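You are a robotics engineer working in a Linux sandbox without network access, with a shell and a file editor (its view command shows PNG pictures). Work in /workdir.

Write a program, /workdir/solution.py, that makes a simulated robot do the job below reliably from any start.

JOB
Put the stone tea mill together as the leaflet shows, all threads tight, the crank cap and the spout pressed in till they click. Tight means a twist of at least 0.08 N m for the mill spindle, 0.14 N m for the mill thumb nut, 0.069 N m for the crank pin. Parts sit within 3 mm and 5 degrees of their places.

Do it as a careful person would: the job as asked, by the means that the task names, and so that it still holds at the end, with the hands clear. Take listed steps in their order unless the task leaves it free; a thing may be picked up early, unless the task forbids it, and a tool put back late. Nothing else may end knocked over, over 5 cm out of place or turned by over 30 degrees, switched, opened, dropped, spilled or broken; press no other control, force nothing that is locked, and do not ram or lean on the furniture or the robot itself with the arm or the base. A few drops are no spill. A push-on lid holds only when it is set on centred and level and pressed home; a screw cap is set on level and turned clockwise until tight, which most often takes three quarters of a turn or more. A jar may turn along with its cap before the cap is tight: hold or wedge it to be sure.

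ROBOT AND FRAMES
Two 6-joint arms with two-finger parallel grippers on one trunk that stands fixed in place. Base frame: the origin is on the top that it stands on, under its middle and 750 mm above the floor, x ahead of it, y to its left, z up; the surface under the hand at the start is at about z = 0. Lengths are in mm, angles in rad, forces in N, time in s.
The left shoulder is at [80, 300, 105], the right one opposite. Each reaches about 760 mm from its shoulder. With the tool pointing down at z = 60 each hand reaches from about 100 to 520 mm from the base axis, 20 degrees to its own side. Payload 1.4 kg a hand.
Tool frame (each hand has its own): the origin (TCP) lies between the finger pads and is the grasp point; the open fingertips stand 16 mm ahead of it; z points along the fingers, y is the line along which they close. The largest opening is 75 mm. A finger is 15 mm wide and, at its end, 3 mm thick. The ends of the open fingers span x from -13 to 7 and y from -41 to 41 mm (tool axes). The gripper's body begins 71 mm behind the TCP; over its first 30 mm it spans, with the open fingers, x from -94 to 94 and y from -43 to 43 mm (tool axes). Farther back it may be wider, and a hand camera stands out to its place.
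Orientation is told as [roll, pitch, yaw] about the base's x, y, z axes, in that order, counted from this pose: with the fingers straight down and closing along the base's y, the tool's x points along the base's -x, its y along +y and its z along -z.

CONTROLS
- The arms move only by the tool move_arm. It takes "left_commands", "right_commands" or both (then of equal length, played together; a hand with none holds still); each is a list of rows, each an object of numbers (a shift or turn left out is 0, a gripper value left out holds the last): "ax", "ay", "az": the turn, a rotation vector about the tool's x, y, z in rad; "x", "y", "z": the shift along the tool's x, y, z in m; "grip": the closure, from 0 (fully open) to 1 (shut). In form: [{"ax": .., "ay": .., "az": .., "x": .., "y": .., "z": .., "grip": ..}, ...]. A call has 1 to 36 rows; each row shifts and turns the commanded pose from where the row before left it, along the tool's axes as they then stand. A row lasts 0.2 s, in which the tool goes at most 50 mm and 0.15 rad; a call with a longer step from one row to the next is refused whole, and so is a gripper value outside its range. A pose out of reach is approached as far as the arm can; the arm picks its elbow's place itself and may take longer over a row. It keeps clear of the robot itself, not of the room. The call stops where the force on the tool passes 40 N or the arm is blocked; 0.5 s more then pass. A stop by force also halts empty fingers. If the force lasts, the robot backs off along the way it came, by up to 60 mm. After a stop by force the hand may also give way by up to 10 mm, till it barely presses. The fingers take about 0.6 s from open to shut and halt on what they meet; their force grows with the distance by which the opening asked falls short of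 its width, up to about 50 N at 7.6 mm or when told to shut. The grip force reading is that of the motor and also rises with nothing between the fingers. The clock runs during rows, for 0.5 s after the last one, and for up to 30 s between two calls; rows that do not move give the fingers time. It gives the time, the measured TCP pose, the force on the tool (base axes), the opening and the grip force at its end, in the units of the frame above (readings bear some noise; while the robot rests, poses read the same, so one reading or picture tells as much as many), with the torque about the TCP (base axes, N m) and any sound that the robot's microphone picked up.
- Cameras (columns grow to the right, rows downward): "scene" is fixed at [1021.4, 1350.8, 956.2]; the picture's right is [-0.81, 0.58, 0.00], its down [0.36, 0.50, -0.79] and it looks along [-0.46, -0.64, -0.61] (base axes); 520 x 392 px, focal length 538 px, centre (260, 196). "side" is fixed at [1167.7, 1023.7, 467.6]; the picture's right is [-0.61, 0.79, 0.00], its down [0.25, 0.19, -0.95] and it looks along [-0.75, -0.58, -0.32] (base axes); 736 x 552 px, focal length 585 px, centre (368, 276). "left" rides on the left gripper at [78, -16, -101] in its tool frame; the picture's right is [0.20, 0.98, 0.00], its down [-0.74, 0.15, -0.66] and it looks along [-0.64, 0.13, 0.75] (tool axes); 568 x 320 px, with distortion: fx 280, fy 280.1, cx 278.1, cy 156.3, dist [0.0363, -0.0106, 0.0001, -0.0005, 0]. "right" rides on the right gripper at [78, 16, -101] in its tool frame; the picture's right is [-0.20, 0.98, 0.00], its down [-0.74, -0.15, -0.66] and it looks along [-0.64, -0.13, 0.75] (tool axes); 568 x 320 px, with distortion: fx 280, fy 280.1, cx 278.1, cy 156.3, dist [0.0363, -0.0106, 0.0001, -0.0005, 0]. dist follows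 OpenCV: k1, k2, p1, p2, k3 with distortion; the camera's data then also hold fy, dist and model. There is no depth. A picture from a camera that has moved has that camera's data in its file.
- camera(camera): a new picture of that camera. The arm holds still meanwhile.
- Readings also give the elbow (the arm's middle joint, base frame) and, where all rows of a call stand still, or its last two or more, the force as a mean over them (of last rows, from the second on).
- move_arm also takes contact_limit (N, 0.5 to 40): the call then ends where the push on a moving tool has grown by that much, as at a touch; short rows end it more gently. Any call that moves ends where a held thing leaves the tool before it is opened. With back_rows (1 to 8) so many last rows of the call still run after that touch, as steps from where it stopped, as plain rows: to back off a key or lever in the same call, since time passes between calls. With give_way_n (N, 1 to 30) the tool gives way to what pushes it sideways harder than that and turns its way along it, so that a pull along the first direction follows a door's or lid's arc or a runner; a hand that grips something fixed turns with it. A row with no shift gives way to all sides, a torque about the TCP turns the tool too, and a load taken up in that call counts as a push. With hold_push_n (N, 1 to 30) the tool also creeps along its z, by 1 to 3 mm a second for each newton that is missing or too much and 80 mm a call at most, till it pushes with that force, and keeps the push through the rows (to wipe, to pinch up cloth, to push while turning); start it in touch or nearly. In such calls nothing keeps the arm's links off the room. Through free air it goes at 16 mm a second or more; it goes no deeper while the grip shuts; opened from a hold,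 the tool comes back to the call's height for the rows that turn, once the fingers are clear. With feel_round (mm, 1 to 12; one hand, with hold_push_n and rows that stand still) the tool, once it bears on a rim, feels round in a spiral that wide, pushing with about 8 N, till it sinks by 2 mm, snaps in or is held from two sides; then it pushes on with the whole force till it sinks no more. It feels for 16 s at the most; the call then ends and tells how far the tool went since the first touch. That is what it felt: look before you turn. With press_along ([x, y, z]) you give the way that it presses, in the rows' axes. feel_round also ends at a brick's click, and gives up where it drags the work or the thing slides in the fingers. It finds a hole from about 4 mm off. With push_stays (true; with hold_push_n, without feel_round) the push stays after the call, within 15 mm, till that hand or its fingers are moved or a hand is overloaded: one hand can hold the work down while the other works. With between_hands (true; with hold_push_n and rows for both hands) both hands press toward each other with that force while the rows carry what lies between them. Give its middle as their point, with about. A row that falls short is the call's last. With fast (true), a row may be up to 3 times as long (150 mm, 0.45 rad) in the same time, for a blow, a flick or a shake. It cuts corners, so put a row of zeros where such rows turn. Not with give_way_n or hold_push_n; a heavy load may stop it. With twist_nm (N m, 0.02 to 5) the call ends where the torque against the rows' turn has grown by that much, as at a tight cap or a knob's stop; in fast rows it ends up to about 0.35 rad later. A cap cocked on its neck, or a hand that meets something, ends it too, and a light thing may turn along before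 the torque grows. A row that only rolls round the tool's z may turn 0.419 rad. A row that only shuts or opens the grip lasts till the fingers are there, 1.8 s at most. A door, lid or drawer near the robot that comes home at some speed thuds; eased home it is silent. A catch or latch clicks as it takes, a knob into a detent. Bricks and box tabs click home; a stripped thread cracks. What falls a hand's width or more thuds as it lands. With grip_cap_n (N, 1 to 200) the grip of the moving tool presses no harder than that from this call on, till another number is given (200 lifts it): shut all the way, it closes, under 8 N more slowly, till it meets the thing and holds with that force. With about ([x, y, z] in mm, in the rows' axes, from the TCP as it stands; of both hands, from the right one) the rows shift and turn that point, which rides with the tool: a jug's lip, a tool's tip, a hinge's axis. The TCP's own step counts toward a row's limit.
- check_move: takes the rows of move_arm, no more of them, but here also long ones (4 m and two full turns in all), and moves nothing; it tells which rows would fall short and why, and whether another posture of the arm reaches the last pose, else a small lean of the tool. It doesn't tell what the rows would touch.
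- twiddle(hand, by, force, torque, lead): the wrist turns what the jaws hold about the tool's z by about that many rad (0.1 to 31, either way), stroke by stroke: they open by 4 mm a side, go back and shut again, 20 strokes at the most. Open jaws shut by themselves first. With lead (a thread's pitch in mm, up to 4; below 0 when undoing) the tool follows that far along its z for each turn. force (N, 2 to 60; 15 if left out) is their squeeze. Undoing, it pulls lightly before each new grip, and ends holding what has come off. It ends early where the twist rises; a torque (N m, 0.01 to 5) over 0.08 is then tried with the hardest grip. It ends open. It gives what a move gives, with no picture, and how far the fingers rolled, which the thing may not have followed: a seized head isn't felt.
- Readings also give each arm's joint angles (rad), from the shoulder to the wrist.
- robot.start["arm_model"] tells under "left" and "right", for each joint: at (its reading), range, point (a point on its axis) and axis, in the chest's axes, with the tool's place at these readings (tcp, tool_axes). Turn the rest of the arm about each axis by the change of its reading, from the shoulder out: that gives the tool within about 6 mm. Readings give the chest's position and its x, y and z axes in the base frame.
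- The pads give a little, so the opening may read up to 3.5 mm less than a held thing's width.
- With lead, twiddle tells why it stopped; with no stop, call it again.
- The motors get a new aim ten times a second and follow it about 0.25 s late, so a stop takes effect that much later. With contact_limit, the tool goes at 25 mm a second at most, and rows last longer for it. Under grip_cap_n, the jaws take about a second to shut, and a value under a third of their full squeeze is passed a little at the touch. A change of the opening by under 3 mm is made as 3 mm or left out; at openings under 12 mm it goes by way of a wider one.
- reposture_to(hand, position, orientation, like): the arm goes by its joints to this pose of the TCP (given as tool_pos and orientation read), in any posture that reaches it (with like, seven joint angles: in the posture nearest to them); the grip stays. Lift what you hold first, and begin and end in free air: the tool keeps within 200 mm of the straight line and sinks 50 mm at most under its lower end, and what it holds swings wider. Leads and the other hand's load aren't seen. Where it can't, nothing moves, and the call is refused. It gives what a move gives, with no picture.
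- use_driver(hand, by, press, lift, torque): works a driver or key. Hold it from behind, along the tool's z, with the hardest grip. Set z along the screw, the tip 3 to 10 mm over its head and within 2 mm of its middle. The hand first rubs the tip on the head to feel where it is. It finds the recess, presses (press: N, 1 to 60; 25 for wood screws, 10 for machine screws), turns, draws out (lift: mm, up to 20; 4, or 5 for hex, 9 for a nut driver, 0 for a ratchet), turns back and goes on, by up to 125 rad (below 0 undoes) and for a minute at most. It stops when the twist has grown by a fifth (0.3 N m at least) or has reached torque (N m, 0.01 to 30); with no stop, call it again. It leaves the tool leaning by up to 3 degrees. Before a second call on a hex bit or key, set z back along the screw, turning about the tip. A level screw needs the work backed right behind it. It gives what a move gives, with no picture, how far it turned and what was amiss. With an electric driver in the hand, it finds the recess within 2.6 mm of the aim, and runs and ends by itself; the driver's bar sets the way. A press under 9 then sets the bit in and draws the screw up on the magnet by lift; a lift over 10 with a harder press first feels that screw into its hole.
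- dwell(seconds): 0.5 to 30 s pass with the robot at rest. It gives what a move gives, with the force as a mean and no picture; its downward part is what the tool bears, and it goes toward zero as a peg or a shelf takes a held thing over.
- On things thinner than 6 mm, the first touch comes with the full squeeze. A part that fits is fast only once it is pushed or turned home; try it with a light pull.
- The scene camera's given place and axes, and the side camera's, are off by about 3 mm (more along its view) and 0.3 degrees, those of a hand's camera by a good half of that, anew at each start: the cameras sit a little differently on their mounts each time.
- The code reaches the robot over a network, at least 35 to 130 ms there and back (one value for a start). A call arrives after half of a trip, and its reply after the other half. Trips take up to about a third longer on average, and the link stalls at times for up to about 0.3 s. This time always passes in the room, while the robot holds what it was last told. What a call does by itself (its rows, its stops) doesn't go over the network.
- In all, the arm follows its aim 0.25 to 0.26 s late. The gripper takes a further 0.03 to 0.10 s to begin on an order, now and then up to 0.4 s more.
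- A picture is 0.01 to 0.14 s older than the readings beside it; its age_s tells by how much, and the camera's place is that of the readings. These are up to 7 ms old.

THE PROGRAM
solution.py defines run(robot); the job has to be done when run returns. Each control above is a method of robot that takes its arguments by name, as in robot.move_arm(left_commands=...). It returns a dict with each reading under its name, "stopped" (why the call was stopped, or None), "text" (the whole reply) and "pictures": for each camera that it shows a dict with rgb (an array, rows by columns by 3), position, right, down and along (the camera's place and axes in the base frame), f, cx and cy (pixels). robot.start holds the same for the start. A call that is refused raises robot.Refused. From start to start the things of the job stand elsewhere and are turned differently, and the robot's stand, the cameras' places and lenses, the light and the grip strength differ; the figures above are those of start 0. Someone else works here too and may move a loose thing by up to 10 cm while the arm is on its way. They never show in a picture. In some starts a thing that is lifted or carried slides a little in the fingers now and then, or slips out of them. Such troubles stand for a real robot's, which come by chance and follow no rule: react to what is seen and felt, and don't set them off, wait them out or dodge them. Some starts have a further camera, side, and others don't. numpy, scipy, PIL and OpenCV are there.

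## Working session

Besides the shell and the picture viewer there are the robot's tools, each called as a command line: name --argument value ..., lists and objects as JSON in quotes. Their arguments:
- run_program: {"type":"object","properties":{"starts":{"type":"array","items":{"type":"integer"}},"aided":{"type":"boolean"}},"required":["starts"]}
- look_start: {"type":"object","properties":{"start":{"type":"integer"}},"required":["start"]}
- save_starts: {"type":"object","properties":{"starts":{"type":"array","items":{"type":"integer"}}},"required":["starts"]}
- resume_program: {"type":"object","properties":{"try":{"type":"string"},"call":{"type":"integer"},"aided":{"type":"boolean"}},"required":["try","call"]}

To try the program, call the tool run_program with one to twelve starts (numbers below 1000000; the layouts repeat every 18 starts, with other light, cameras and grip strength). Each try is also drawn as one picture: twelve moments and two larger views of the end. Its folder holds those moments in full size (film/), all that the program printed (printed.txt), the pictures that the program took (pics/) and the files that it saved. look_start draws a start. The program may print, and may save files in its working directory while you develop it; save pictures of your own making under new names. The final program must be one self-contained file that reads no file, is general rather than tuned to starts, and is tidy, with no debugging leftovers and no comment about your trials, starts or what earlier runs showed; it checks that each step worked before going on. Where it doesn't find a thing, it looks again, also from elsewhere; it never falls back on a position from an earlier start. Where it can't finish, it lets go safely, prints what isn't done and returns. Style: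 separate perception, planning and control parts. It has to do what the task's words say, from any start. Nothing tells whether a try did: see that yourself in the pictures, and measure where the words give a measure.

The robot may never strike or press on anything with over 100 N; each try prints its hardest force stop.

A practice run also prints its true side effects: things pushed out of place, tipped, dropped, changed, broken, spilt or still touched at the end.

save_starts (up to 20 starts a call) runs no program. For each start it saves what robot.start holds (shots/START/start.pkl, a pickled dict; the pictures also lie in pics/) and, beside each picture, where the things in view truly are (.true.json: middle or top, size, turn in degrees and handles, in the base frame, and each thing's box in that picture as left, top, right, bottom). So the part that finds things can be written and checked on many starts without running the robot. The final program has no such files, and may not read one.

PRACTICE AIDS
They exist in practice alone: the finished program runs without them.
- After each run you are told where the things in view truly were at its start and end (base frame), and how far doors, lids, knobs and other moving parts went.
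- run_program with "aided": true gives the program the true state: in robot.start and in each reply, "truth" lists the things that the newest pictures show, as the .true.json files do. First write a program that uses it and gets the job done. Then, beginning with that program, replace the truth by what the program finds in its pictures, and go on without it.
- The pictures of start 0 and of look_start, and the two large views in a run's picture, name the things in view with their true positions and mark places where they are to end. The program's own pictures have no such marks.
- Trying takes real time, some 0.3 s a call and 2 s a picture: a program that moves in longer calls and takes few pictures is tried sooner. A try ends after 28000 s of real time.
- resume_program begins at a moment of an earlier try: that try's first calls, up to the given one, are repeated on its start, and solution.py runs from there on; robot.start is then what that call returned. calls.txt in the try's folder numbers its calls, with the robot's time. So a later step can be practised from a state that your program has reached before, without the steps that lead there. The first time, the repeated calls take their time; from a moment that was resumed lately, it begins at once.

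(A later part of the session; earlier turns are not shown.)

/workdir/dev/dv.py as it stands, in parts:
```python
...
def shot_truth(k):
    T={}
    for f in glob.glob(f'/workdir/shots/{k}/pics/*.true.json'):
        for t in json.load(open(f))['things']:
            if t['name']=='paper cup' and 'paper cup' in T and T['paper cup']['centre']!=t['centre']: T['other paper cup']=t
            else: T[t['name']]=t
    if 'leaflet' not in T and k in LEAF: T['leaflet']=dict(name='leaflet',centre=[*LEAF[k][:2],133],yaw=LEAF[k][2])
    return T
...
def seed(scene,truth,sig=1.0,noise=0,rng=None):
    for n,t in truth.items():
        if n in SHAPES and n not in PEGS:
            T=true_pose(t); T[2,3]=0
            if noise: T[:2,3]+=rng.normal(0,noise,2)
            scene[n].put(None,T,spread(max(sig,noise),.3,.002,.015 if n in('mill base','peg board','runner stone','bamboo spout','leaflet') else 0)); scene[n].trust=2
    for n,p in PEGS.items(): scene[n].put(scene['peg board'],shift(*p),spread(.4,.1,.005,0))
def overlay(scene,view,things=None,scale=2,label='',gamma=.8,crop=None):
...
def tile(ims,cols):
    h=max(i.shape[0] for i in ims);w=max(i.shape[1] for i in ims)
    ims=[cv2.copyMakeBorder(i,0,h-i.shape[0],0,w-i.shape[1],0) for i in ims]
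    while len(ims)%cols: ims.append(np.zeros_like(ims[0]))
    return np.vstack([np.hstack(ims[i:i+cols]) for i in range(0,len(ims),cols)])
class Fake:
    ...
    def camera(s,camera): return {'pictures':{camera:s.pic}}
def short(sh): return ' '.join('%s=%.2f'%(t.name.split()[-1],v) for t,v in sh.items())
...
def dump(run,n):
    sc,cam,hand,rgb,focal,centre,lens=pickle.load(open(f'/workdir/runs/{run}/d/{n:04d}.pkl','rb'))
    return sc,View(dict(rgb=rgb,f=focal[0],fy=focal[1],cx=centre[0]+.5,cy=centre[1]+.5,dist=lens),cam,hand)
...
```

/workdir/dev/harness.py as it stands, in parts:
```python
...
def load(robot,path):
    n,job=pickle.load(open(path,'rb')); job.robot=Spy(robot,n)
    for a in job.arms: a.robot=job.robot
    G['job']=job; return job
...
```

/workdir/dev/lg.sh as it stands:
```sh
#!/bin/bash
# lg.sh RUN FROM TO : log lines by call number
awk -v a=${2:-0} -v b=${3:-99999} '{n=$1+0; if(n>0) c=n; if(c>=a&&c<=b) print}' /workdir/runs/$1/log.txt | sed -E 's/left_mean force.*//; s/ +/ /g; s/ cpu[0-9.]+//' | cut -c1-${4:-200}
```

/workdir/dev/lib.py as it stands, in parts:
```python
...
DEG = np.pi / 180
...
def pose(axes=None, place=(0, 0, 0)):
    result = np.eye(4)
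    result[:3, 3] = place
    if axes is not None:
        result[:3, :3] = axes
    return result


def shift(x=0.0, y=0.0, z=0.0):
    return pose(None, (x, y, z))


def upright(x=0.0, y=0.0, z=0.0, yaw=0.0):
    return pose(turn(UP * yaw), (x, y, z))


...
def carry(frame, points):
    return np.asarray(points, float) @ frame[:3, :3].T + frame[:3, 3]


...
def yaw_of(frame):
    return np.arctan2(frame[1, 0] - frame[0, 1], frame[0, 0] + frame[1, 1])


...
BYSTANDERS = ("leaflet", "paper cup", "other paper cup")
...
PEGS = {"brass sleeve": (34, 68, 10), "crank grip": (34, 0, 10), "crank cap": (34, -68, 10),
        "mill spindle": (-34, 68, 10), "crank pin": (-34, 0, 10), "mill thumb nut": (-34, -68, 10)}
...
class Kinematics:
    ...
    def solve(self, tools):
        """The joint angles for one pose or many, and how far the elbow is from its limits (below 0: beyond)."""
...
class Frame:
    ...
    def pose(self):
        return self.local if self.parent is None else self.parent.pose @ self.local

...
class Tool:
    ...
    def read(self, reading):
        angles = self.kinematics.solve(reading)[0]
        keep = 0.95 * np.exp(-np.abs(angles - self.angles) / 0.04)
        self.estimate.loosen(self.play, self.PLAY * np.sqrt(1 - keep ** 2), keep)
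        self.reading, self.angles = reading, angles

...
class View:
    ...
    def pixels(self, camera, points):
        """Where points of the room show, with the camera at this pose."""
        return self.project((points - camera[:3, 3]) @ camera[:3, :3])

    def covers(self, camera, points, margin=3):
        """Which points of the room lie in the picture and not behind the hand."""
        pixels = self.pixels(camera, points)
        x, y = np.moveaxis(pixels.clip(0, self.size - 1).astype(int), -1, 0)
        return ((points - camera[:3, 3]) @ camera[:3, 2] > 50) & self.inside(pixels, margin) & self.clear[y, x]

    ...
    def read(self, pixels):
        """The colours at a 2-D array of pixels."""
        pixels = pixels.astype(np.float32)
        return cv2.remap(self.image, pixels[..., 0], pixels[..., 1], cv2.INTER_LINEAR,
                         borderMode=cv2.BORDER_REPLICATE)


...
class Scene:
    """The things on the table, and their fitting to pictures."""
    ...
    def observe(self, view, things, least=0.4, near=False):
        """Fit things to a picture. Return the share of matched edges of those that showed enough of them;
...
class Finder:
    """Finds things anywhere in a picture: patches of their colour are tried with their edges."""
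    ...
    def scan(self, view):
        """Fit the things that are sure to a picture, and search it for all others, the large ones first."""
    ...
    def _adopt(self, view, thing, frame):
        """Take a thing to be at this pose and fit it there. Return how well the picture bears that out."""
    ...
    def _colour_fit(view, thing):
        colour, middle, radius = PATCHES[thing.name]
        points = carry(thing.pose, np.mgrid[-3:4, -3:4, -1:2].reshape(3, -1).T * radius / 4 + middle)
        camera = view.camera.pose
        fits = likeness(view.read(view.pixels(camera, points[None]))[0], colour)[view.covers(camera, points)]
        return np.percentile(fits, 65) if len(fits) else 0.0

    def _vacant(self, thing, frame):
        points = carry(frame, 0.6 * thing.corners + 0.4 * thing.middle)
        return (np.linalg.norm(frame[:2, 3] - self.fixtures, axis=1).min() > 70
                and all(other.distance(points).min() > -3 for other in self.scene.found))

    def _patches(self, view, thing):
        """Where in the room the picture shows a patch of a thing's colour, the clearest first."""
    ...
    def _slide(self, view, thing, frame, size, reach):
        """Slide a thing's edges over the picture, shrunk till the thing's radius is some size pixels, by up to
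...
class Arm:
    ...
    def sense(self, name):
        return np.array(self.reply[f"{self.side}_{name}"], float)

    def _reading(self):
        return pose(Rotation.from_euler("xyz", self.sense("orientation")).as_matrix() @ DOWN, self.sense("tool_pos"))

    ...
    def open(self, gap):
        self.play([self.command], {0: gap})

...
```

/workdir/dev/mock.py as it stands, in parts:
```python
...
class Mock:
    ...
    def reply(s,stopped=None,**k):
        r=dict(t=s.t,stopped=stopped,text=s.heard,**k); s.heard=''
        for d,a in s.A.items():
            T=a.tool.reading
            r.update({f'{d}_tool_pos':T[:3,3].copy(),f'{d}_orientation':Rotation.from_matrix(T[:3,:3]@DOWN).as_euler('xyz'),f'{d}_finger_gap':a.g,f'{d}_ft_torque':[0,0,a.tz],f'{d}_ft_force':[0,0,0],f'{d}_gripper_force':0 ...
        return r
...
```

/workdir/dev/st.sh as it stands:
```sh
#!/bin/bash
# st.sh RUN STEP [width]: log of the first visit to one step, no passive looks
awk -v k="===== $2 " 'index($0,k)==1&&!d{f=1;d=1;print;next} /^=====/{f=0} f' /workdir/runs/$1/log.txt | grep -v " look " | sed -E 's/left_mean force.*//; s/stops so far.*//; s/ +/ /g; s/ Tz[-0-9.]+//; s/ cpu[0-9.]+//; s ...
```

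```bash
cd /workdir && dev/lg.sh 014_start39 536 575 210 | grep -v " look "; sed -n '555,557p' runs/014_start39/calls.txt | cut -c1-400
```

```text
 536 need cap=0.77 guesses 3 moved (2.9,1.0,-0.5) 4.9deg
 536 need base=0.98 guesses 0 moved (0.0,0.0,0.0) 0.1deg
 536 need crank=0.80 guesses 0 moved (0.0,0.0,-0.0) 0.0deg
 537 936.8 l line_up.go n1 p(262,372,217) lag(0.1,-1.7,0.6) F(-1,-0,-2) Tz0.01 g18.9/58 rel(0.1,-1.6,14.4)(0.0,0.4) stops so far: 1, the hardest at 45 N
 538 937.6 l settle.slide n1 p(261,372,217) lag(0.8,-1.6,0.1) F(-1,-0,-0) Tz0.03 g18.9/58 rel(0.1,-0.5,13.9)(0.0,0.1) stops so far: 1, the hardest at 45 N
 539 need cap=0.70 guesses 7 moved (1.5,0.7,-2.0) 2.2deg
 539 need crank=0.76 guesses 0 moved (0.1,0.1,-0.0) 0.0deg
 540 939.5 l line_up.go n1 p(258,371,217) lag(0.8,-2.1,0.4) F(2,0,1) Tz0.02 g18.9/58 rel(-0.7,-0.1,11.9)(-0.1,-0.4) stops so far: 1, the hardest at 45 N
 541 940.4 l settle.slide n1 p(258,372,215) lag(0.4,-1.5,-1.0) F(0,0,0) Tz-0.01 g18.9/59 rel(0.5,0.4,10.5)(0.0,-0.5) stops so far: 1, the hardest at 45 N
 542 941.8 l lower.slide n4 p(258,373,209) lag(0.6,-0.9,3.7) F(0,1,4) Tz-0.04 g18.9/58 rel(1.3,-0.2,4.9)(-0.5,0.5) stops so far: 1, the hardest at 45 N
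 543 942.8 l set_on.push n2 p(258,372,209) lag(8.2,1.7,11.4) F(0,0,6) Tz0.00 g18.9/58 rel(0.9,0.1,4.4)(-0.4,0.5) stops so far: 1, the hardest at 45 N
 544 943.8 l set_on.push n2 p(258,372,208) lag(15.9,4.1,18.2) F(0,0,10) Tz0.01 g18.9/58 rel(0.1,0.6,3.7)(-0.1,0.4) stops so far: 1, the hardest at 45 N
 545 944.8 l set_on.push n2 p(256,371,207) lag(22.9,6.7,24.2) F(1,-1,13) Tz-0.04 g18.9/58 rel(-0.4,1.9,2.9)(0.0,0.2) stops so far: 1, the hardest at 45 N
 546 945.8 l set_on.push n2 p(256,371,205) lag(31.0,9.5,28.0) F(-0,1,16) Tz0.02 g18.9/58 rel(-0.8,2.6,0.6)(0.3,-0.4) stops so far: 1, the hardest at 45 N
 547 946.8 l set_on.push n2 p(256,370,204) lag(38.9,12.0,31.9) F(-0,0,18) Tz0.00 g18.9/58 rel(-1.4,3.0,-0.9)(0.3,-0.8) stops so far: 1, the hardest at 45 N
 548 947.9 l set_on.push n2 p(255,370,202) lag(46.5,15.1,35.1) F(1,0,23) Tz0.02 g18.9/58 rel(-1.4,3.8,-2.4)(0.5,-1.1) stops so far: 1, the hardest at 45 N
 549 948.9 l set_on.push n2 p(255,370,202) lag(54.4,18.1,38.8) F(-0,1,25) Tz-0.02 g18.9/59 rel(-1.5,4.2,-2.9)(0.5,-1.3) stops so far: 1, the hardest at 45 N
 550 949.9 l set_on.push n2 p(254,369,201) lag(62.3,20.1,41.9) F(1,1,29) Tz-0.01 g18.9/58 rel(-2.4,4.6,-3.4)(0.4,-1.4) stops so far: 1, the hardest at 45 N
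 551 950.9 l set_on.push n2 p(254,370,201) lag(69.9,23.6,44.4) F(1,-0,32) Tz0.06 g18.9/58 rel(-2.0,5.1,-3.9)(0.5,-1.5) stops so far: 1, the hardest at 45 N
 552 951.7 l set_on.push n2 p(254,369,201) lag(78.5,26.3,46.7) F(-0,2,34) Tz-0.02 g18.9/58 rel(-2.3,4.7,-4.0)(0.5,-1.5) stopped: out of reach left hand out of reach, approached as far as the arm can: row 1 (row
 553 952.5 l set_on.push n1 p(254,369,201) lag(-0.0,0.0,-0.0) F(0,1,34) Tz-0.01 g18.9/58 rel(-2.4,4.7,-4.0)(0.5,-1.5) stops so far: 1, the hardest at 45 N
 554 953.4 l line_up.go n1 p(255,370,201) lag(-3.5,-1.5,-18.0) F(-0,0,30) Tz0.01 g18.9/58 rel(-2.1,4.4,-3.5)(1.0,-2.5) stopped: out of reach left hand out of reach, approached as far as the arm can: row 1 (row 
TROUBLE crank cap | the left arm stopped: out of reach | call 554 in bring.set_on.line_up.go
SAVED t554 call 554 t 953.4
 555 954.4 l recover.lift n5 p(255,370,201) lag(-0.1,-0.2,-16.0) F(-0,1,30) Tz-0.02 g18.9/58 rel(-2.3,4.5,-3.5)(1.0,-2.6) stopped: out of reach left hand out of reach, approached as far as the arm can: row 2 (r
 in recover: the left arm stopped: out of reach
 CHECK left hand would fall short: row 2, 4, 6 (row 2: joint 4 at its end (1 is at the shoulder); short by 7.0 mm and 0.087 rad; no clear posture reaches the last pose from here; it does with the tool turned by
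 CHECK left hand would fall short: row 2, 3, 4, 6 (row 2: joint 4 at its end (1 is at the shoulder); short by 19.0 mm and 0.105 rad; another posture of the arm reaches the last pose)
 CHECK left hand would fall short: row 1, 2, 3, 4, 5 (row 1: joint 4 at its end (1 is at the shoulder); short by 8.0 mm and 0.0 rad; another posture of the arm reaches the last pose)
 CHECK left hand would fall short: row 4, 9, 11 (row 4: joint 4 at its end (1 is at the shoulder); short by 22.0 mm and 0.087 rad; no clear posture reaches the last pose from here; it does with the tool turned 
 CHECK left hand would fall short: row 2, 3, 4, 5 (row 2: joint 4 at its end (1 is at the shoulder); short by 33.0 mm and 0.105 rad; another posture of the arm reaches the last pose)
 NO WAY left (255,370,201) -> (261,368,233) (array([-3.16, 20.84]), array([0.24, 0.13])) routes 40
TROUBLE crank cap | the left arm has no clear way | call 560 in bring.set_on.travel
SAVED t560 call 560 t 954.4
 561 956.9 l recover.lift n5 p(255,370,202) lag(0.2,0.0,-15.8) F(0,1,29) Tz0.03 g18.9/58 rel(-2.3,4.4,-3.2)(1.1,-2.8) stopped: out of reach left hand out of reach, approached as far as the arm can: row 3 (row 3
 in recover: the left arm stopped: out of reach
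 CHECK left hand would fall short: row 2, 3, 4, 5, 6 (row 2: joint 4 at its end (1 is at the shoulder); short by 7.0 mm and 0.087 rad; no clear posture reaches the last pose from here; it does with the tool tur
 CHECK left hand would fall short: row 2, 3, 4, 5, 6 (row 2: joint 4 at its end (1 is at the shoulder); short by 19.0 mm and 0.105 rad; no clear posture reaches the last pose from here; it does with the tool tu
 CHECK left hand would fall short: row 1, 2, 3, 4, 5 (row 1: joint 4 at its end (1 is at the shoulder); short by 8.0 mm and 0.0 rad; no clear posture reaches the last pose from here; it does with the tool turne
 CHECK left hand would fall short: row 2, 4, 6, 7 (row 2: joint 4 at its end (1 is at the shoulder); short by 28.0 mm and 0.105 rad; no clear posture reaches the last pose from here; it does with the tool turne
 CHECK left hand would fall short: row 2, 4, 7, 9, 11, 13 (row 2: joint 4 at its end (1 is at the shoulder); short by 12.0 mm and 0.052 rad; no clear posture reaches the last pose from here; it does with the to
 NO WAY left (255,370,202) -> (258,376,233) (array([-2.97, 20.84]), array([0.23, 0.09])) routes 40
TROUBLE crank cap | the left arm has no clear way | call 566 in bring.set_on.travel
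SAVED t566 call 566 t 956.9
 567 959.2 l recover.lift n5 p(255,370,202) lag(0.2,0.0,-16.0) F(0,0,29) Tz-0.01 g18.9/58 rel(-2.4,4.4,-3.2)(1.3,-3.2) stopped: out of reach left hand out of reach, approached as far as the arm can: row 2 (row 
 in recover: the left arm stopped: out of reach
 569 961.5 l put_down.travel n14 p(267,374,203) lag(-159.7,-3.3,148.7) F(2,0,2) Tz0.03 g18.9/58 rel(2.2,-4.5,-2.7)(1.2,-11.4) stopped in row 4 (left hand): the force on the tool passed its limit at 46 N (the re
TROUBLE crank cap | the left arm stopped in row 4 (left hand): the force on the tool passed its limit at 46 N (the readings are fr | call 569 in bring.put_down.travel
SAVED t569 call 569 t 961.5
 570 963.1 l recover.lift n5 p(263,371,217) lag(-4.5,-2.7,-1.5) F(-1,0,-1) Tz-0.02 g18.9/58 rel(-0.7,-0.4,11.6)(1.7,-10.1) stops so far: 2, the hardest at 46 N
 571 963.9 l lift.go n1 p(267,373,229) lag(-4.8,-3.8,-6.3) F(-1,-0,-2) Tz-0.04 g18.9/58 rel(0.7,-4.4,23.2)(1.8,-10.9) stopped: out of reach left hand out of reach, approached as far as the arm can: row 1 (row 1
 in recover: the left arm stopped: out of reach
 573 968.2 l put_down.travel n14 p(428,375,55) lag(-1.0,1.4,4.0) F(-2,-0,-0) Tz-0.03 g18.9/58 stops so far: 2, the hardest at 46 N
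 574 need cap=0.57 guesses 7 moved (-1.9,-1.7,1.7) 22.1deg
 575 970.4 l put_down.go n4 p(427,369,19) lag(-0.0,0.4,-1.0) F(1,-1,1) Tz-0.03 g18.9/58 stops so far: 2, the hardest at 46 N
555 954.4 s move_arm
556 954.6 s check_move
557 954.7 s check_move
```

```bash
cd /workdir && dev/st.sh 014_start36 5 190 | tail -22; echo; grep -n "sieve" runs/014_start47/log.txt | grep scan | sed -E 's/^([0-9]+): *([0-9]+).*(sieve[^ ]*).*/\2 \3/' | head -20
```

```text
 DOUBT crank
TROUBLE crank grip | the crank isn't where it was | call 579 in bring.pick.reach_for.look
SAVED t579 call 579 t 1012.0
581 l look_out.travel n12 p(351,353,312) lag(-1.1,0.8,-1.5) F(-0,-0,-1) g75.0/0 
 582 scan base!0.95(277,460) board!0.91(340,287) crank? hopper!0.86(116,559) lid!0.85(201,827) bowl?0.63(517,156) sieve!0.73(414,155) spout?0.59(461,421) cup!0.96(396,-53) leaflet!0.98(-61,6
584 l look_out.travel n12 p(372,340,442) lag(0.4,1.2,-3.8) F(0,0,-1) g75.0/0 
 585 scan base!0.95(277,460) board!0.91(340,287) crank? hopper!0.86(116,559) lid!0.85(201,827) bowl?0.63(517,156) sieve!0.73(414,155) spout- cup!0.96(396,-53) leaflet!0.98(-61,642) cup!0.91(
587 l look_out.travel n11 p(372,222,391) lag(0.8,1.1,0.5) F(-0,1,-2) g75.0/0 
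 588 scan base!0.95(277,460) board!0.91(340,287) crank? hopper!0.86(116,559) lid!0.85(201,827) bowl?0.63(517,156) sieve!0.73(414,155) spout?0.53(461,421) cup!0.96(396,-53) leaflet!0.98(-61,6
 plan transfer left cost 0.6 stop False
590 l reach_for.travel n22 p(257,380,259) lag(1.1,-0.3,0.4) F(1,-1,2) g47.9/0 
 591 need crank=0.48 guesses 6 moved (-0.0,0.0,-0.0) 6.3deg
 591 need grip=0.26 guesses 1 moved (0.0,0.0,0.0) 0.0deg
 DOUBT crank grip
TROUBLE crank grip | the crank grip isn't where it was | call 591 in bring.pick.reach_for.look
SAVED t591 call 591 t 1046.0
593 l look_out.travel n15 p(351,352,313) lag(-0.9,0.3,-1.3) F(-2,-1,-3) g74.9/0 
 594 scan base!0.95(277,460) board!0.91(340,287) hopper!0.86(116,558) lid!0.85(201,827) bowl?0.63(517,156) sieve!0.73(414,155) spout?0.58(461,421) cup!0.96(396,-53) leaflet!0.98(-61,642) cup
596 l look_out.travel n16 p(267,501,487) lag(-0.4,1.2,-3.9) F(0,0,3) g74.9/0 
 597 need grip=0.75 guesses 1 moved (0.0,-0.2,0.2) 0.0deg
DONE crank grip call 597 t 1062 in mill (-77.3,-18.6,138.8) yaw 13
SAVED s5 call 597 t 1062.0

3 sieve?0.60(-57,-298)
6 sieve?0.60(-57,-299)
11 sieve?0.60(-57,-296)
16 sieve-
19 sieve-
24 sieve-
29 sieve-
32 sieve?0.61(368,-888)
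37 sieve?0.61(369,-888)
40 sieve?0.61(369,-889)
599 sieve?0.61(369,-890)
602 sieve?0.61(369,-890)
605 sieve?0.61(369,-890)
```

```bash
cd /workdir && grep -E "^ ?(552|554|555|569|571) " runs/014_start39/log.txt | cut -c120-600; echo; grep -hE "passed its limit" runs/014_start*/log.txt | grep -v TROUBLE | cut -c1-700 | head -12; python3 - <<'P'
import pickle,sys
sys.path.insert(0,'/workdir/dev')
import harness
n,job=pickle.load(open('/workdir/runs/014_start39/t554.state','rb'))
a=job.arms[0]; print(a.reply['text']); print(a.reply.keys()); print(a.kinematics.low,a.kinematics.high)
n,job=pickle.load(open('/workdir/runs/014_start39/t569.state','rb'))
a=job.arms[0]; print(a.reply['text'])
P
```

```text
)(0.5,-1.5) stopped: out of reach left hand out of reach, approached as far as the arm can: row 1 (row 1: joint 4 at its end (1 is at the shoulder); short by 4.0 mm and 0.017 rad) | stops so far: 1, the hardest at 45 N
)(1.0,-2.5) stopped: out of reach left hand out of reach, approached as far as the arm can: row 1 (row 1: joint 4 at its end (1 is at the shoulder); short by 11.0 mm and 0.017 rad) | stops so far: 1, the hardest at 45 N
5)(1.0,-2.6) stopped: out of reach left hand out of reach, approached as far as the arm can: row 2 (row 2: joint 4 at its end (1 is at the shoulder); short by 3.0 mm and 0.0 rad) | stops so far: 1, the hardest at 45 N
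)(1.2,-11.4) stopped in row 4 (left hand): the force on the tool passed its limit at 46 N (the readings are from after the stop); the commanded pose is now the measured one stops so far: 2, the hardest at 46 N | stopped in row 4 (left hand): the force on the tool passed its limit at 46 N (the readings are from after the stop); the commanded pose is now the measured one
2)(1.8,-10.9) stopped: out of reach left hand out of reach, approached as far as the arm can: row 1 (row 1: joint 4 at its end (1 is at the shoulder); short by 5.0 mm and 0.0 rad) | stops so far: 2, the hardest at 46 N

  47  101.7 l settle.slide         n2  p(271,456,171) lag(4.3,5.0,76.5) F(-1,-2,5) Tz-0.01 g6.4/49 rel(2.8,-2.7,36.2)(-6.6,7.8) stopped in row 2 (left hand): the force on the tool passed its limit at 45 N (the readings are from after the stop); the commanded pose is now the measured one stops so far: 1, the hardest at 45 N | stopped in row 2 (left hand): the force on the tool passed its limit at 45 N (the readings are from after the stop); the commanded pose is now the measured one
 569  961.5 l put_down.travel      n14 p(267,374,203) lag(-159.7,-3.3,148.7) F(2,0,2) Tz0.03 g18.9/58 rel(2.2,-4.5,-2.7)(1.2,-11.4) stopped in row 4 (left hand): the force on the tool passed its limit at 46 N (the readings are from after the stop); the commanded pose is now the measured one stops so far: 2, the hardest at 46 N | stopped in row 4 (left hand): the force on the tool passed its limit at 46 N (the readings are from after the stop); the commanded pose is now the measured one
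 552  912.0 l set_on.push          n1  p(280,473,201) lag(79.0,55.7,69.7) F(-1,-1,6) Tz0.01 g18.4/55 rel(0.3,0.9,-3.1)(0.5,-0.6) stopped in row 1 (left hand): the force on the tool passed its limit at 42 N (the readings are from after the stop); the commanded pose is now the measured one stops so far: 1, the hardest at 42 N | stopped in row 1 (left hand): the force on the tool passed its limit at 42 N (the readings are from after the stop); the commanded pose is now the measured one
 551  893.6 r set_on.push          n2  p(290,-282,200) lag(146.0,13.1,75.1) F(-1,1,3) Tz0.01 g18.4/51 rel(-1.1,3.5,0.9)(0.1,-0.9) stopped in row 2 (right hand): the force on the tool passed its limit at 40 N (the readings are from after the stop); the commanded pose is now the measured one stops so far: 1, the hardest at 40 N | stopped in row 2 (right hand): the force on the tool passed its limit at 40 N (the readings are from after the stop); the commanded pose is now the measured one
 573  944.7 l set_on.push          n2  p(311,449,198) lag(83.9,50.5,69.6) F(1,-0,4) Tz0.03 g18.5/56 rel(0.0,-0.1,-5.6)(0.3,-0.6) stopped in row 2 (left hand): the force on the tool passed its limit at 41 N (the readings are from after the stop); the commanded pose is now the measured one stops so far: 1, the hardest at 41 N | stopped in row 2 (left hand): the force on the tool passed its limit at 41 N (the readings are from after the stop); the commanded pose is now the measured one
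 569  975.2 r set_on.push          n2  p(309,-23,198) lag(73.9,85.5,96.1) F(-1,-1,6) Tz0.00 g18.8/53 rel(2.8,-3.9,-4.6)(-1.1,0.2) stopped in row 2 (right hand): the force on the tool passed its limit at 40 N (the readings are from after the stop); the commanded pose is now the measured one stops so far: 1, the hardest at 40 N | stopped in row 2 (right hand): the force on the tool passed its limit at 40 N (the readings are from after the stop); the commanded pose is now the measured one
t: 953.4
left_tool_pos: [261.3, 374.5, 205.1]
left_orientation: [0.013, -0.394, 0.213]
left_ft_force: [-0.1, 0.1, 30.1]
left_ft_torque: [0.11, -0.35, 0.01]
left_finger_gap: 18.9
left_gripper_force: 57.7
left_joint angles: [-0.36, -0.356, 0.0, 1.796, 1.309, 1.529, -0.134]
left_elbow: [-7.1, 275.0, 352.0]
left hand out of reach, approached as far as the arm can: row 1 (row 1: joint 4 at its end (1 is at the shoulder); short by 11.0 mm and 0.017 rad)
right_tool_pos: [335.5, -392.4, 337.6]
right_orientation: [0.045, -0.946, -0.396]
right_ft_force: [-0.3, 0.5, -0.4]
right_ft_torque: [0.01, -0.04, 0.0]
right_finger_gap: 74.9
right_gripper_force: 0.1
right_joint angles: [-0.321, -0.358, 0.0, 1.473, 1.079, 1.588, 0.044]
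right_elbow: [-9.0, -276.9, 351.9]
left joints allow a turn about the tool's z of: [0.349, -0.698]
chest position: [0.1, 0.0, 105.0]
chest axes: [[1.0, 0.0, 0.0003], [0.0, 1.0, 0.0004], [-0.0003, -0.0004, 1.0]]
stops so far: 1, the hardest at 45 N
dict_keys(['stopped', 'text', 't', 'left_tool_pos', 'left_orientation', 'left_ft_force', 'left_ft_torque', 'left_finger_gap', 'left_gripper_force', 'left_joint angles', 'left_elbow', 'left hand out of reach, approached as far as the arm can', 'right_tool_pos', 'right_orientation', 'right_ft_force', 'right_ft_torque', 'right_finger_gap', 'right_gripper_force', 'right_joint angles', 'right_elbow', "left joints allow a turn about the tool's z of", 'chest position', 'chest axes', 'stops so far'])
[-2.58 -1.54  0.03 -1.54  0.03 -2.06] [3.02 2.06 3.05 1.54 3.11 2.06]
t: 961.5
left_tool_pos: [273.7, 378.0, 204.9]
left_orientation: [0.045, -0.24, 0.224]
left_ft_force: [2.5, 0.4, 1.5]
left_ft_torque: [-0.06, -0.03, 0.03]
left_finger_gap: 18.9
left_gripper_force: 58.0
left_joint angles: [-0.318, -0.176, 0.0, 1.648, 1.426, 1.593, -0.091]
left_elbow: [35.1, 292.0, 365.1]
right_tool_pos: [335.4, -392.7, 337.5]
right_orientation: [0.046, -0.946, -0.398]
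right_ft_force: [-0.6, -0.4, 0.8]
right_ft_torque: [0.0, 0.04, -0.01]
right_finger_gap: 74.9
right_gripper_force: 0.0
right_joint angles: [-0.323, -0.358, 0.0, 1.473, 1.079, 1.587, 0.044]
right_elbow: [-9.0, -276.9, 351.9]
left joints allow a turn about the tool's z of: [2.094, -2.269]
chest position: [0.2, 0.0, 105.0]
chest axes: [[1.0, -0.0004, 0.0], [0.0004, 1.0, 0.0], [0.0, 0.0, 1.0]]
stops so far: 2, the hardest at 46 N
stopped in row 4 (left hand): the force on the tool passed its limit at 46 N (the readings are from after the stop); the commanded pose is now the measured one
```

```bash
cd /workdir && grep " scan " runs/014_start47/log.txt | sed -E 's/ +/ /g; s/cpu.*//' | head -16; python3 - <<'P'
import sys; sys.path.insert(0,'/workdir/dev')
from dv import *
import glob
ns=sorted(int(f[-8:-4]) for f in glob.glob('runs/014_start47/d/*.pkl'))
ims=[]
for n in ns:
    if n>45: break
    sc,v=dump('014_start47',n); p=np.array([[256,-1,10.]])
    c=v.covers(v.camera.pose,p)[0]; print(n,c,v.pixels(v.camera.pose,p)[0])
    if c:
        x,y=np.clip(v.pixels(v.camera.pose,p)[0].round()-50,0,v.size-100).astype(int)
        ims.append(overlay(sc,v,[],3,str(n),crop=(x,y,x+100,y+100)))
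cv2.imwrite('tmp/a.png',tile(ims,5))
n,job=pickle.load(open('/workdir/runs/014_start39/t554.state','rb'))
for a in job.arms: print(a.kinematics.solve(a._reading())[0]*100,np.delete(a.sense('joint angles'),2)*100)
P
```

```text
 3 scan base!0.92(309,-362) board?0.92(256,-161) stone?0.81(228,-658) hopper?0.77(459,-541) lid?0.95(439,-710) bowl?0.69(162,-31) sieve?0.60(-57,-298) spout?0.57(304,-52) cup?0.99(209,147) leaflet?0.62(-405,302) cup?0.98(217,386) 
 6 scan base!0.92(308,-363) board!0.92(255,-161) stone?0.81(228,-658) hopper?0.77(458,-541) lid?0.95(439,-710) bowl!0.77(161,-31) sieve?0.60(-57,-299) spout- cup!0.96(207,146) leaflet?0.62(-405,301) cup?0.98(216,385) 
 11 scan base!0.92(308,-361) board!0.92(255,-159) stone!0.82(227,-655) hopper!0.71(455,-541) lid!0.86(437,-708) bowl!0.77(161,-29) sieve?0.60(-57,-296) spout- cup!0.96(207,148) leaflet?0.62(-405,303) cup?0.98(217,387) 
 16 scan base!0.92(307,-361) board!0.92(255,-159) stone!0.82(227,-655) hopper!0.71(455,-541) lid!0.86(437,-708) bowl!0.77(161,-29) sieve- spout?0.57(-91,-430) cup!0.96(207,148) leaflet?0.62(-405,303) cup?0.98(217,387) 
 19 scan base!0.92(307,-362) board!0.92(254,-160) stone!0.82(227,-656) hopper!0.71(455,-541) lid!0.86(437,-709) bowl!0.77(160,-30) sieve- spout?0.57(-103,-414) cup!0.96(205,147) leaflet?0.62(-407,301) cup?0.98(215,386) 
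 24 scan base!0.92(307,-362) board!0.92(254,-160) stone!0.82(227,-656) hopper!0.71(455,-541) lid!0.86(437,-709) bowl!0.77(160,-30) sieve- spout- cup!0.96(205,147) leaflet?0.62(-407,301) cup?0.98(215,386) 
 29 scan base!0.92(306,-362) board!0.92(253,-161) stone!0.82(227,-657) hopper!0.71(454,-542) lid!0.86(436,-709) bowl!0.77(159,-31) sieve- spout- cup!0.96(204,147) leaflet?0.62(-409,301) cup!0.93(214,403) 
 32 scan base!0.92(306,-362) board!0.92(253,-161) stone!0.82(226,-657) hopper!0.71(454,-541) lid!0.86(436,-709) bowl!0.77(159,-31) sieve?0.61(368,-888) spout?0.57(187,-440) cup!0.96(204,147) leaflet?0.62(-409,301) cup!0.93(211,396) 
 37 scan base!0.92(306,-362) board!0.92(253,-161) stone!0.82(226,-657) hopper!0.71(454,-542) lid!0.86(437,-710) bowl!0.77(159,-31) sieve?0.61(369,-888) spout!0.78(187,-441) cup!0.96(204,146) leaflet?0.62(-410,300) cup!0.93(210,395) 
 40 scan base!0.92(306,-363) board!0.92(253,-161) stone!0.82(227,-658) hopper!0.71(454,-542) lid!0.86(437,-710) bowl!0.77(159,-31) sieve?0.61(369,-889) spout!0.78(187,-441) cup!0.96(204,146) leaflet?0.62(-409,300) cup!0.93(210,395) 
 599 scan base!0.92(307,-362) board!0.92(251,-161) bowl!0.77(159,-31) sieve?0.61(369,-890) spout!0.78(187,-441) cup!0.96(205,147) leaflet?0.62(-409,301) cup!0.93(210,396) 
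 602 scan base!0.92(307,-362) board!0.92(251,-161) bowl!0.77(159,-31) sieve?0.61(369,-890) spout!0.78(187,-441) cup!0.96(205,147) leaflet?0.62(-409,301) cup!0.93(210,396) 
 605 scan base!0.92(307,-362) board!0.92(251,-161) bowl!0.77(159,-31) sieve?0.61(369,-890) spout!0.78(187,-441) cup!0.96(205,147) leaflet?0.62(-409,301) cup!0.93(210,396) 
3 True [365.25 215.7 ]
6 False [187.82  96.23]
11 False [546.02 591.45]
16 False [178.78 320.25]
19 False [370.92 368.27]
24 False [-4256.44  1023.76]
29 False [ 1194.93 -1269.8 ]
32 False [396.56 262.76]
37 False [-19967.75 -15142.27]
40 False [-2049.11   650.86]
43 True [480.12   8.59]
45 True [517.7   30.36]
[-36.07 -35.61 179.58 131.   152.72 -13.64] [-36.  -35.6 179.6 130.9 152.9 -13.4]
[-31.96 -35.35 146.32 108.22 158.69   4.45] [-31.9 -35.4 146.4 108.  158.7   4.4]
```

View /workdir/tmp/a.png

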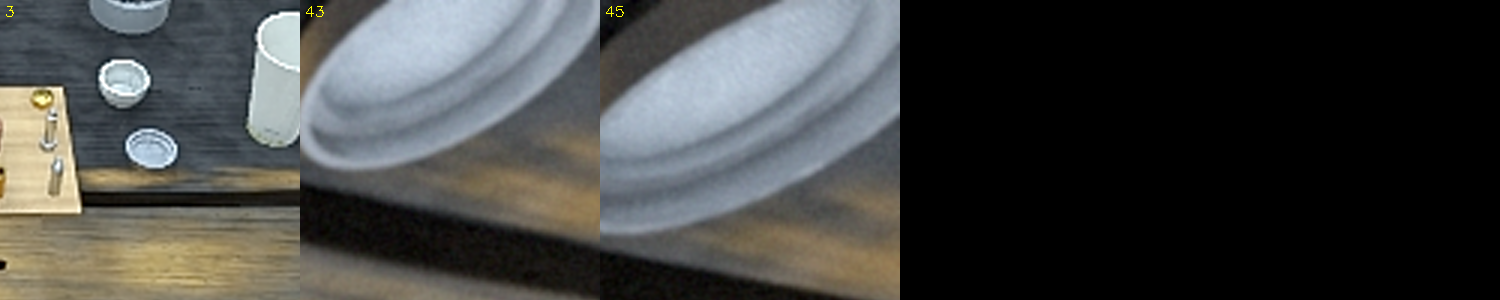

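```bash
cd /workdir && cat > tmp/q2.py <<'P'
import sys; sys.path.insert(0,'/workdir/dev')
from dv import *
sc,v=dump('014_start47',3); F=Finder(sc,[(0,0),(60,300),(60,-300)])
F.scan(v)
t=sc['powder sieve']; t.trust=0
P=F._patches(v,t); print(P[:14].round())
for p in P[:14]:
    fr=upright(*p)@shift(0,0,-13); s,fr=F._slide(v,t,fr,16,.6); s2,fr=F._slide(v,t,fr,40,.1); b=sc.state
    vac=F._vacant(t,fr); a=F._adopt(v,t,fr); sh=sc.observe(v,[t],0,True); print(p.round(),'%.2f %.2f'%(s,s2),vac,'adopt %.2f'%a,short(sh),'col %.2f'%F._colour_fit(v,t),t.pose[:3,3].round()); sc.state=b
fr=shift(256,-1,0); s,fr=F._slide(v,t,fr,16,.6); a=F._adopt(v,t,fr); print(s,a,t.pose[:3,3],F._colour_fit(v,t)); print(v.read(v.pixels(v.camera.pose,np.array([[[256,-1,10.]]]))))
x,y=330,185
cv2.imwrite('tmp/a.png',np.hstack([overlay(sc,v,[],8,crop=(x,y,x+70,y+60)),overlay(sc,v,[t],8,crop=(x,y,x+70,y+60))]))
P
python3 tmp/q2.py
```

```text
[[ 258.   -6.   13.]
 [ -84.  390.   13.]
 [ 132.  -24.   13.]
 [  30.  -12.   13.]
 [ -66. -282.   13.]
 [ 642. -546.   13.]
 [ 654. -174.   13.]
 [  78. -378.   13.]
 [  36.  570.   13.]
 [ -84.  552.   13.]
 [ 672. -288.   13.]
 [ 666. -372.   13.]
 [ -30.  -42.   13.]
 [ 666. -420.   13.]]
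[258.  -6.  13.] 0.89 0.89 True adopt 0.56 sieve=0.59 col 0.82 [260.  -7.   0.]
[-84. 390.  13.] 0.45 0.46 True adopt 0.63 sieve=0.66 col 0.86 [-68. 376.  -0.]
[132. -24.  13.] 0.76 0.77 False adopt 0.58 sieve=0.64 col 0.75 [166. -32.  -0.]
[ 30. -12.  13.] 0.54 0.52 False adopt 0.47 sieve=0.57 col 0.63 [41.  3.  0.]
[ -66. -282.   13.] 0.62 0.62 True adopt 0.55 sieve=0.59 col 0.66 [ -58. -298.    0.]
[ 642. -546.   13.] 0.39 0.39 True adopt 0.58 sieve=0.62 col 0.67 [ 624. -537.    0.]
[ 654. -174.   13.] 0.38 0.41 True adopt 0.39 sieve=0.49 col 0.74 [ 686. -175.   -0.]
[  78. -378.   13.] 0.48 0.48 True adopt 0.50 sieve=0.58 col 0.60 [  75. -378.    0.]
[ 36. 570.  13.] 0.51 0.64 True adopt 0.00 sieve=0.75 col 0.54 [ 13. 603.  -0.]
[-84. 552.  13.] 0.37 0.42 True adopt 0.34 sieve=0.42 col 0.50 [-135.  561.    0.]
[ 672. -288.   13.] 0.23 0.22 True adopt 0.23 sieve=0.24 col 0.82 [ 682. -293.    0.]
[ 666. -372.   13.] 0.19 0.19 True adopt 0.28 sieve=0.34 col 0.83 [ 666. -366.   -0.]
[-30. -42.  13.] 0.45 0.44 False adopt 0.40 sieve=0.74 col 0.20 [-20. -25.   0.]
[ 666. -420.   13.] 0.24 0.24 True adopt 0.30 sieve=0.38 col 0.81 [ 679. -423.    0.]
0.90123445 0.556113686378559 [260.03  -7.04   0.  ] 0.8168513669191932
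[[[164.55 190.75 213.18]]]
```

View /workdir/tmp/a.png

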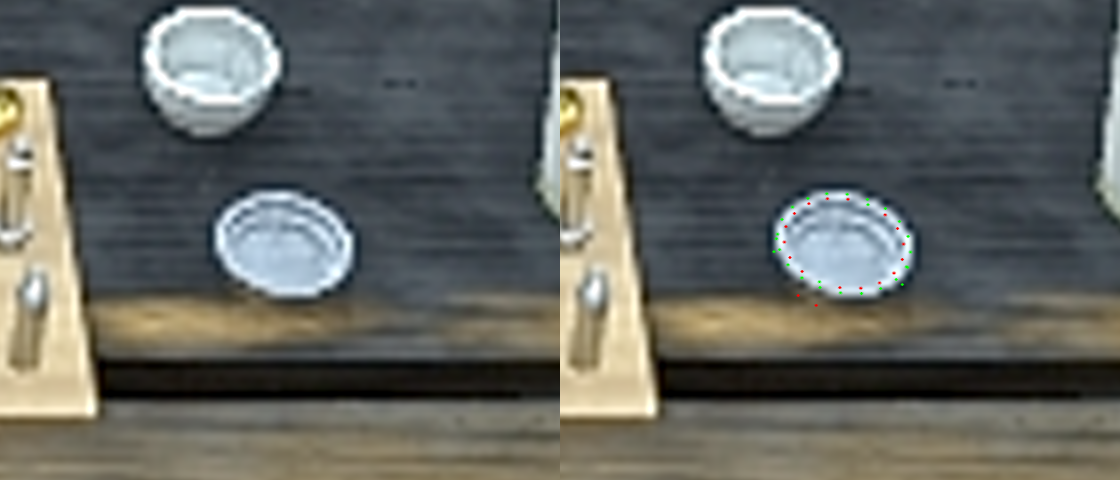

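```bash
cd /workdir && dev/st.sh 014_start36 5 170 | head -42; python3 - <<'P'
import sys; sys.path.insert(0,'/workdir/dev')
from dv import *
R=[]
for k in range(18):
    for n,t in shot_truth(k).items():
        if n in BYSTANDERS: continue
        x,y=t['centre'][:2]; R.append((n,k,x,y,min(np.hypot(x-60,y-300),np.hypot(x-60,y+300))))
for n in sorted({r[0] for r in R}):
    A=np.array([r[2:] for r in R if r[0]==n]); print(n,len(A),A.min(0).round(),A.max(0).round())
P
```

```text
===== 5 crank grip
 plan transfer left cost 0.8 stop False
540 l reach_for.travel n15 p(313,271,96) lag(1.5,0.1,2.3) F(0,1,1) g48.0/0 
 541 need grip=0.82 guesses 0 moved (-0.1,0.3,-0.0) 0.0deg
542 l reach_for.go n3 p(326,299,63) lag(1.8,-0.6,1.4) F(1,-1,0) g48.0/0 
 543 need grip=0.87 guesses 0 moved (0.1,0.6,0.0) 0.0deg
544 l reach_for.go n2 p(332,316,50) lag(0.9,0.6,2.2) F(-1,-2,0) g48.0/0 
545 l reach_for.go n1 p(334,317,44) lag(-0.2,1.2,1.6) F(-1,-0,1) g48.0/0 
546 l settle.slide n1 p(335,317,42) lag(-0.5,1.5,-0.3) F(-2,0,-0) g48.0/0 
547 l settle.slide n1 p(336,315,44) lag(0.0,0.7,-1.2) F(-2,0,-1) g48.0/0 
548 l pick.close n1 p(335,316,44) lag(-0.2,1.0,-0.8) F(-1,-0,-0) g23.0/33 
549 l pick.lift n5 p(336,316,58) lag(0.0,1.3,-3.0) F(-2,1,-0) g23.0/34 
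550 l lift.go n1 p(336,315,75) lag(0.4,0.9,-2.3) F(1,0,-0) g23.0/33 
 551 need grip=0.66 guesses 7 moved (1.4,1.7,-0.3) 2.6deg
553 l set_on.travel n22 p(277,378,240) lag(-0.2,0.6,0.8) F(1,-1,2) g23.0/34 rel(1.0,0.7,66.5)(0.1,-0.3) 
 554 need grip=0.93 guesses 0 moved (-0.2,-0.0,-0.0) 0.7deg
 554 need base=1.00 guesses 0 moved (0.0,0.0,0.0) 0.0deg
 554 need crank=0.67 guesses 6 moved (0.1,0.1,-0.0) 0.1deg
555 l line_up.go n1 p(278,378,235) lag(-0.0,0.2,0.2) F(-0,-2,-1) g23.0/33 rel(0.2,-0.3,61.8)(-0.1,-0.1) 
556 l line_up.go n1 p(277,378,223) lag(-0.2,0.5,0.1) F(1,-1,2) g23.0/33 rel(0.2,0.1,49.9)(0.2,0.2) 
 557 need grip=0.98 guesses 0 moved (0.2,0.1,-0.0) 0.4deg
 557 need crank=0.72 guesses 6 moved (0.0,0.0,-0.0) 0.5deg
558 l line_up.go n1 p(277,378,221) lag(1.0,0.4,0.6) F(-0,0,-1) g23.0/33 rel(0.2,-1.2,47.8)(-0.1,-0.0) 
559 l settle.slide n1 p(277,378,222) lag(1.6,0.8,0.8) F(0,-1,0) g23.0/33 rel(0.5,-0.7,48.0)(-0.1,0.1) 
560 l settle.slide n1 p(276,378,222) lag(2.1,0.5,1.6) F(1,1,0) g23.0/34 rel(-0.2,-0.6,48.9)(-0.2,0.3) 
561 l lower.slide n5 p(277,379,213) lag(3.1,1.4,5.2) F(1,-0,2) g23.0/33 rel(0.9,-2.2,39.8)(-0.5,1.2) 
562 l lower.slide n8 p(289,380,197) lag(14.6,2.9,32.9) F(-2,-1,10) g23.0/34 rel(3.3,-17.2,25.4)(-2.1,7.5) 
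563 l let_go.open n1 p(280,377,173) lag(5.0,0.2,8.4) F(-0,-0,0) g38.0/0 
564 l let_go.go n4 p(238,367,194) lag(0.9,0.1,-2.6) F(0,-0,-1) g38.0/0 
 565 need crank=0.42 guesses 6 moved (0.0,0.0,0.0) 0.0deg
 DOUBT crank
TROUBLE crank grip | the crank isn't where it was | call 565 in bring.look
SAVED t565 call 565 t 976.1
566 l let_go.open n1 p(239,368,195) lag(0.8,0.2,-2.4) F(1,1,-0) g38.0/0 
567 l let_go.go n4 p(203,357,228) lag(0.8,-0.1,-2.0) F(0,-1,-1) g38.0/0 
569 l look_out.travel n14 p(352,352,313) lag(-0.2,0.2,-0.7) F(-0,-1,-2) g75.0/0 
 570 scan base!0.95(277,460) board!0.91(340,287) crank? hopper!0.86(116,559) lid!0.85(201,827) bowl?0.63(517,156) sieve!0.73(414,155) spout?0.57(461,421) cup!0.96(396,-53
572 l look_out.travel n25 p(314,482,326) lag(-2.0,0.1,-0.9) F(-1,1,-3) g75.0/0 
 573 scan base!0.95(277,460) board!0.91(340,287) crank? hopper!0.86(116,558) lid!0.85(201,827) bowl?0.63(517,156) sieve!0.73(414,155) spout?0.58(685,373) cup!0.96(396,-53
575 l look_out.travel n6 p(314,483,327) lag(-2.2,1.4,-0.5) F(-2,-1,-3) g75.0/0 
 576 scan base!0.95(277,460) board!0.91(340,287) crank? hopper!0.86(116,558) lid!0.85(201,827) bowl?0.63(517,156) sieve!0.73(414,155) spout?0.58(685,373) cup!0.96(396,-53
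 plan transfer left cost 0.4 stop False
bamboo spout 18 [  58. -475.  124.] [470. 583. 480.]
brass sleeve 18 [ 262. -189.  212.] [330. 411. 389.]
copper hopper 18 [  91. -537.  264.] [506. 787. 497.]
crank cap 18 [ 127. -192.  164.] [421. 402. 374.]
crank grip 18 [ 194. -189.  222.] [354. 404. 344.]
crank pin 18 [ 194. -121.  225.] [347. 337. 301.]
hopper lid 18 [ 147. -705.  334.] [488. 906. 612.]
mill base 18 [ 256. -403.  251.] [316. 593. 381.]
mill spindle 18 [ 262. -121.  211.] [330. 344. 342.]
mill thumb nut 18 [ 126. -124.  174.] [414. 334. 361.]
peg board 18 [ 196. -155.  240.] [350. 370. 331.]
powder bowl 18 [ 20. -43. 127.] [517. 248. 479.]
powder sieve 18 [157. -29. 115.] [415. 302. 383.]
runner stone 18 [ 170. -672.  130.] [468. 850. 667.]
```

```bash
cd /workdir && grep -H "plan swing" runs/014_start*/log.txt | awk -F: '{print $1,$2}' | sed 's/runs.014_//; s/.log.txt//' | awk '{print $1,$4}' | uniq -c | head -30; python3 - <<'P'
import sys; sys.path.insert(0,'/workdir/dev')
from dv import *
ims=[]
for k in (0,3,4,5,6,9,14,7):
    T=shot_truth(k); sc=Scene(); seed(sc,T)
    im=np.full((420,480,3),255,np.uint8)
    def px(p): return np.c_[(950-p[:,1])/2.4 if k!=7 else (250-p[:,1])/2.4,(700-p[:,0])/2.4].astype(np.int32)
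    for t in sc.known:
        if t.name in PEGS: continue
        P=px(carry(t.pose,t.corners)); cv2.polylines(im,[cv2.convexHull(P)],True,(0,0,255) if t.name=='mill base' else (0,0,0)); cv2.putText(im,t.name.split()[-1][:5],tuple(P.mean(0).astype(int).tolist()),0,.35,(255,0,0))
    M=sc['mill base'].pose; P=px(carry(M,[[0,0,0],[124,0,0]])); cv2.arrowedLine(im,tuple(P[0].tolist()),tuple(P[1].tolist()),(0,0,255))
    for b in ((60,300,0),(60,-300,0),(0,0,0)): cv2.circle(im,tuple(px(np.array([b]))[0].tolist()),20,(0,150,0))
    cv2.putText(im,f'{k} yaw {yaw_of(M)/DEG:.0f} ({M[0,3]:.0f},{M[1,3]:.0f})',(5,15),0,.5,(0,0,0)); ims.append(im[:360])
cv2.imwrite('tmp/a.png',tile(ims,4))
P
```

```text
      1 start36 21
      3 start38 0
      1 start39 0
      1 start40 39
      1 start40 21
      1 start40 0
      1 start41 30
      1 start41 21
      2 start42 39
      2 start42 36
      2 start42 33
      1 start42 30
      1 start43 0
      2 start44 0
```

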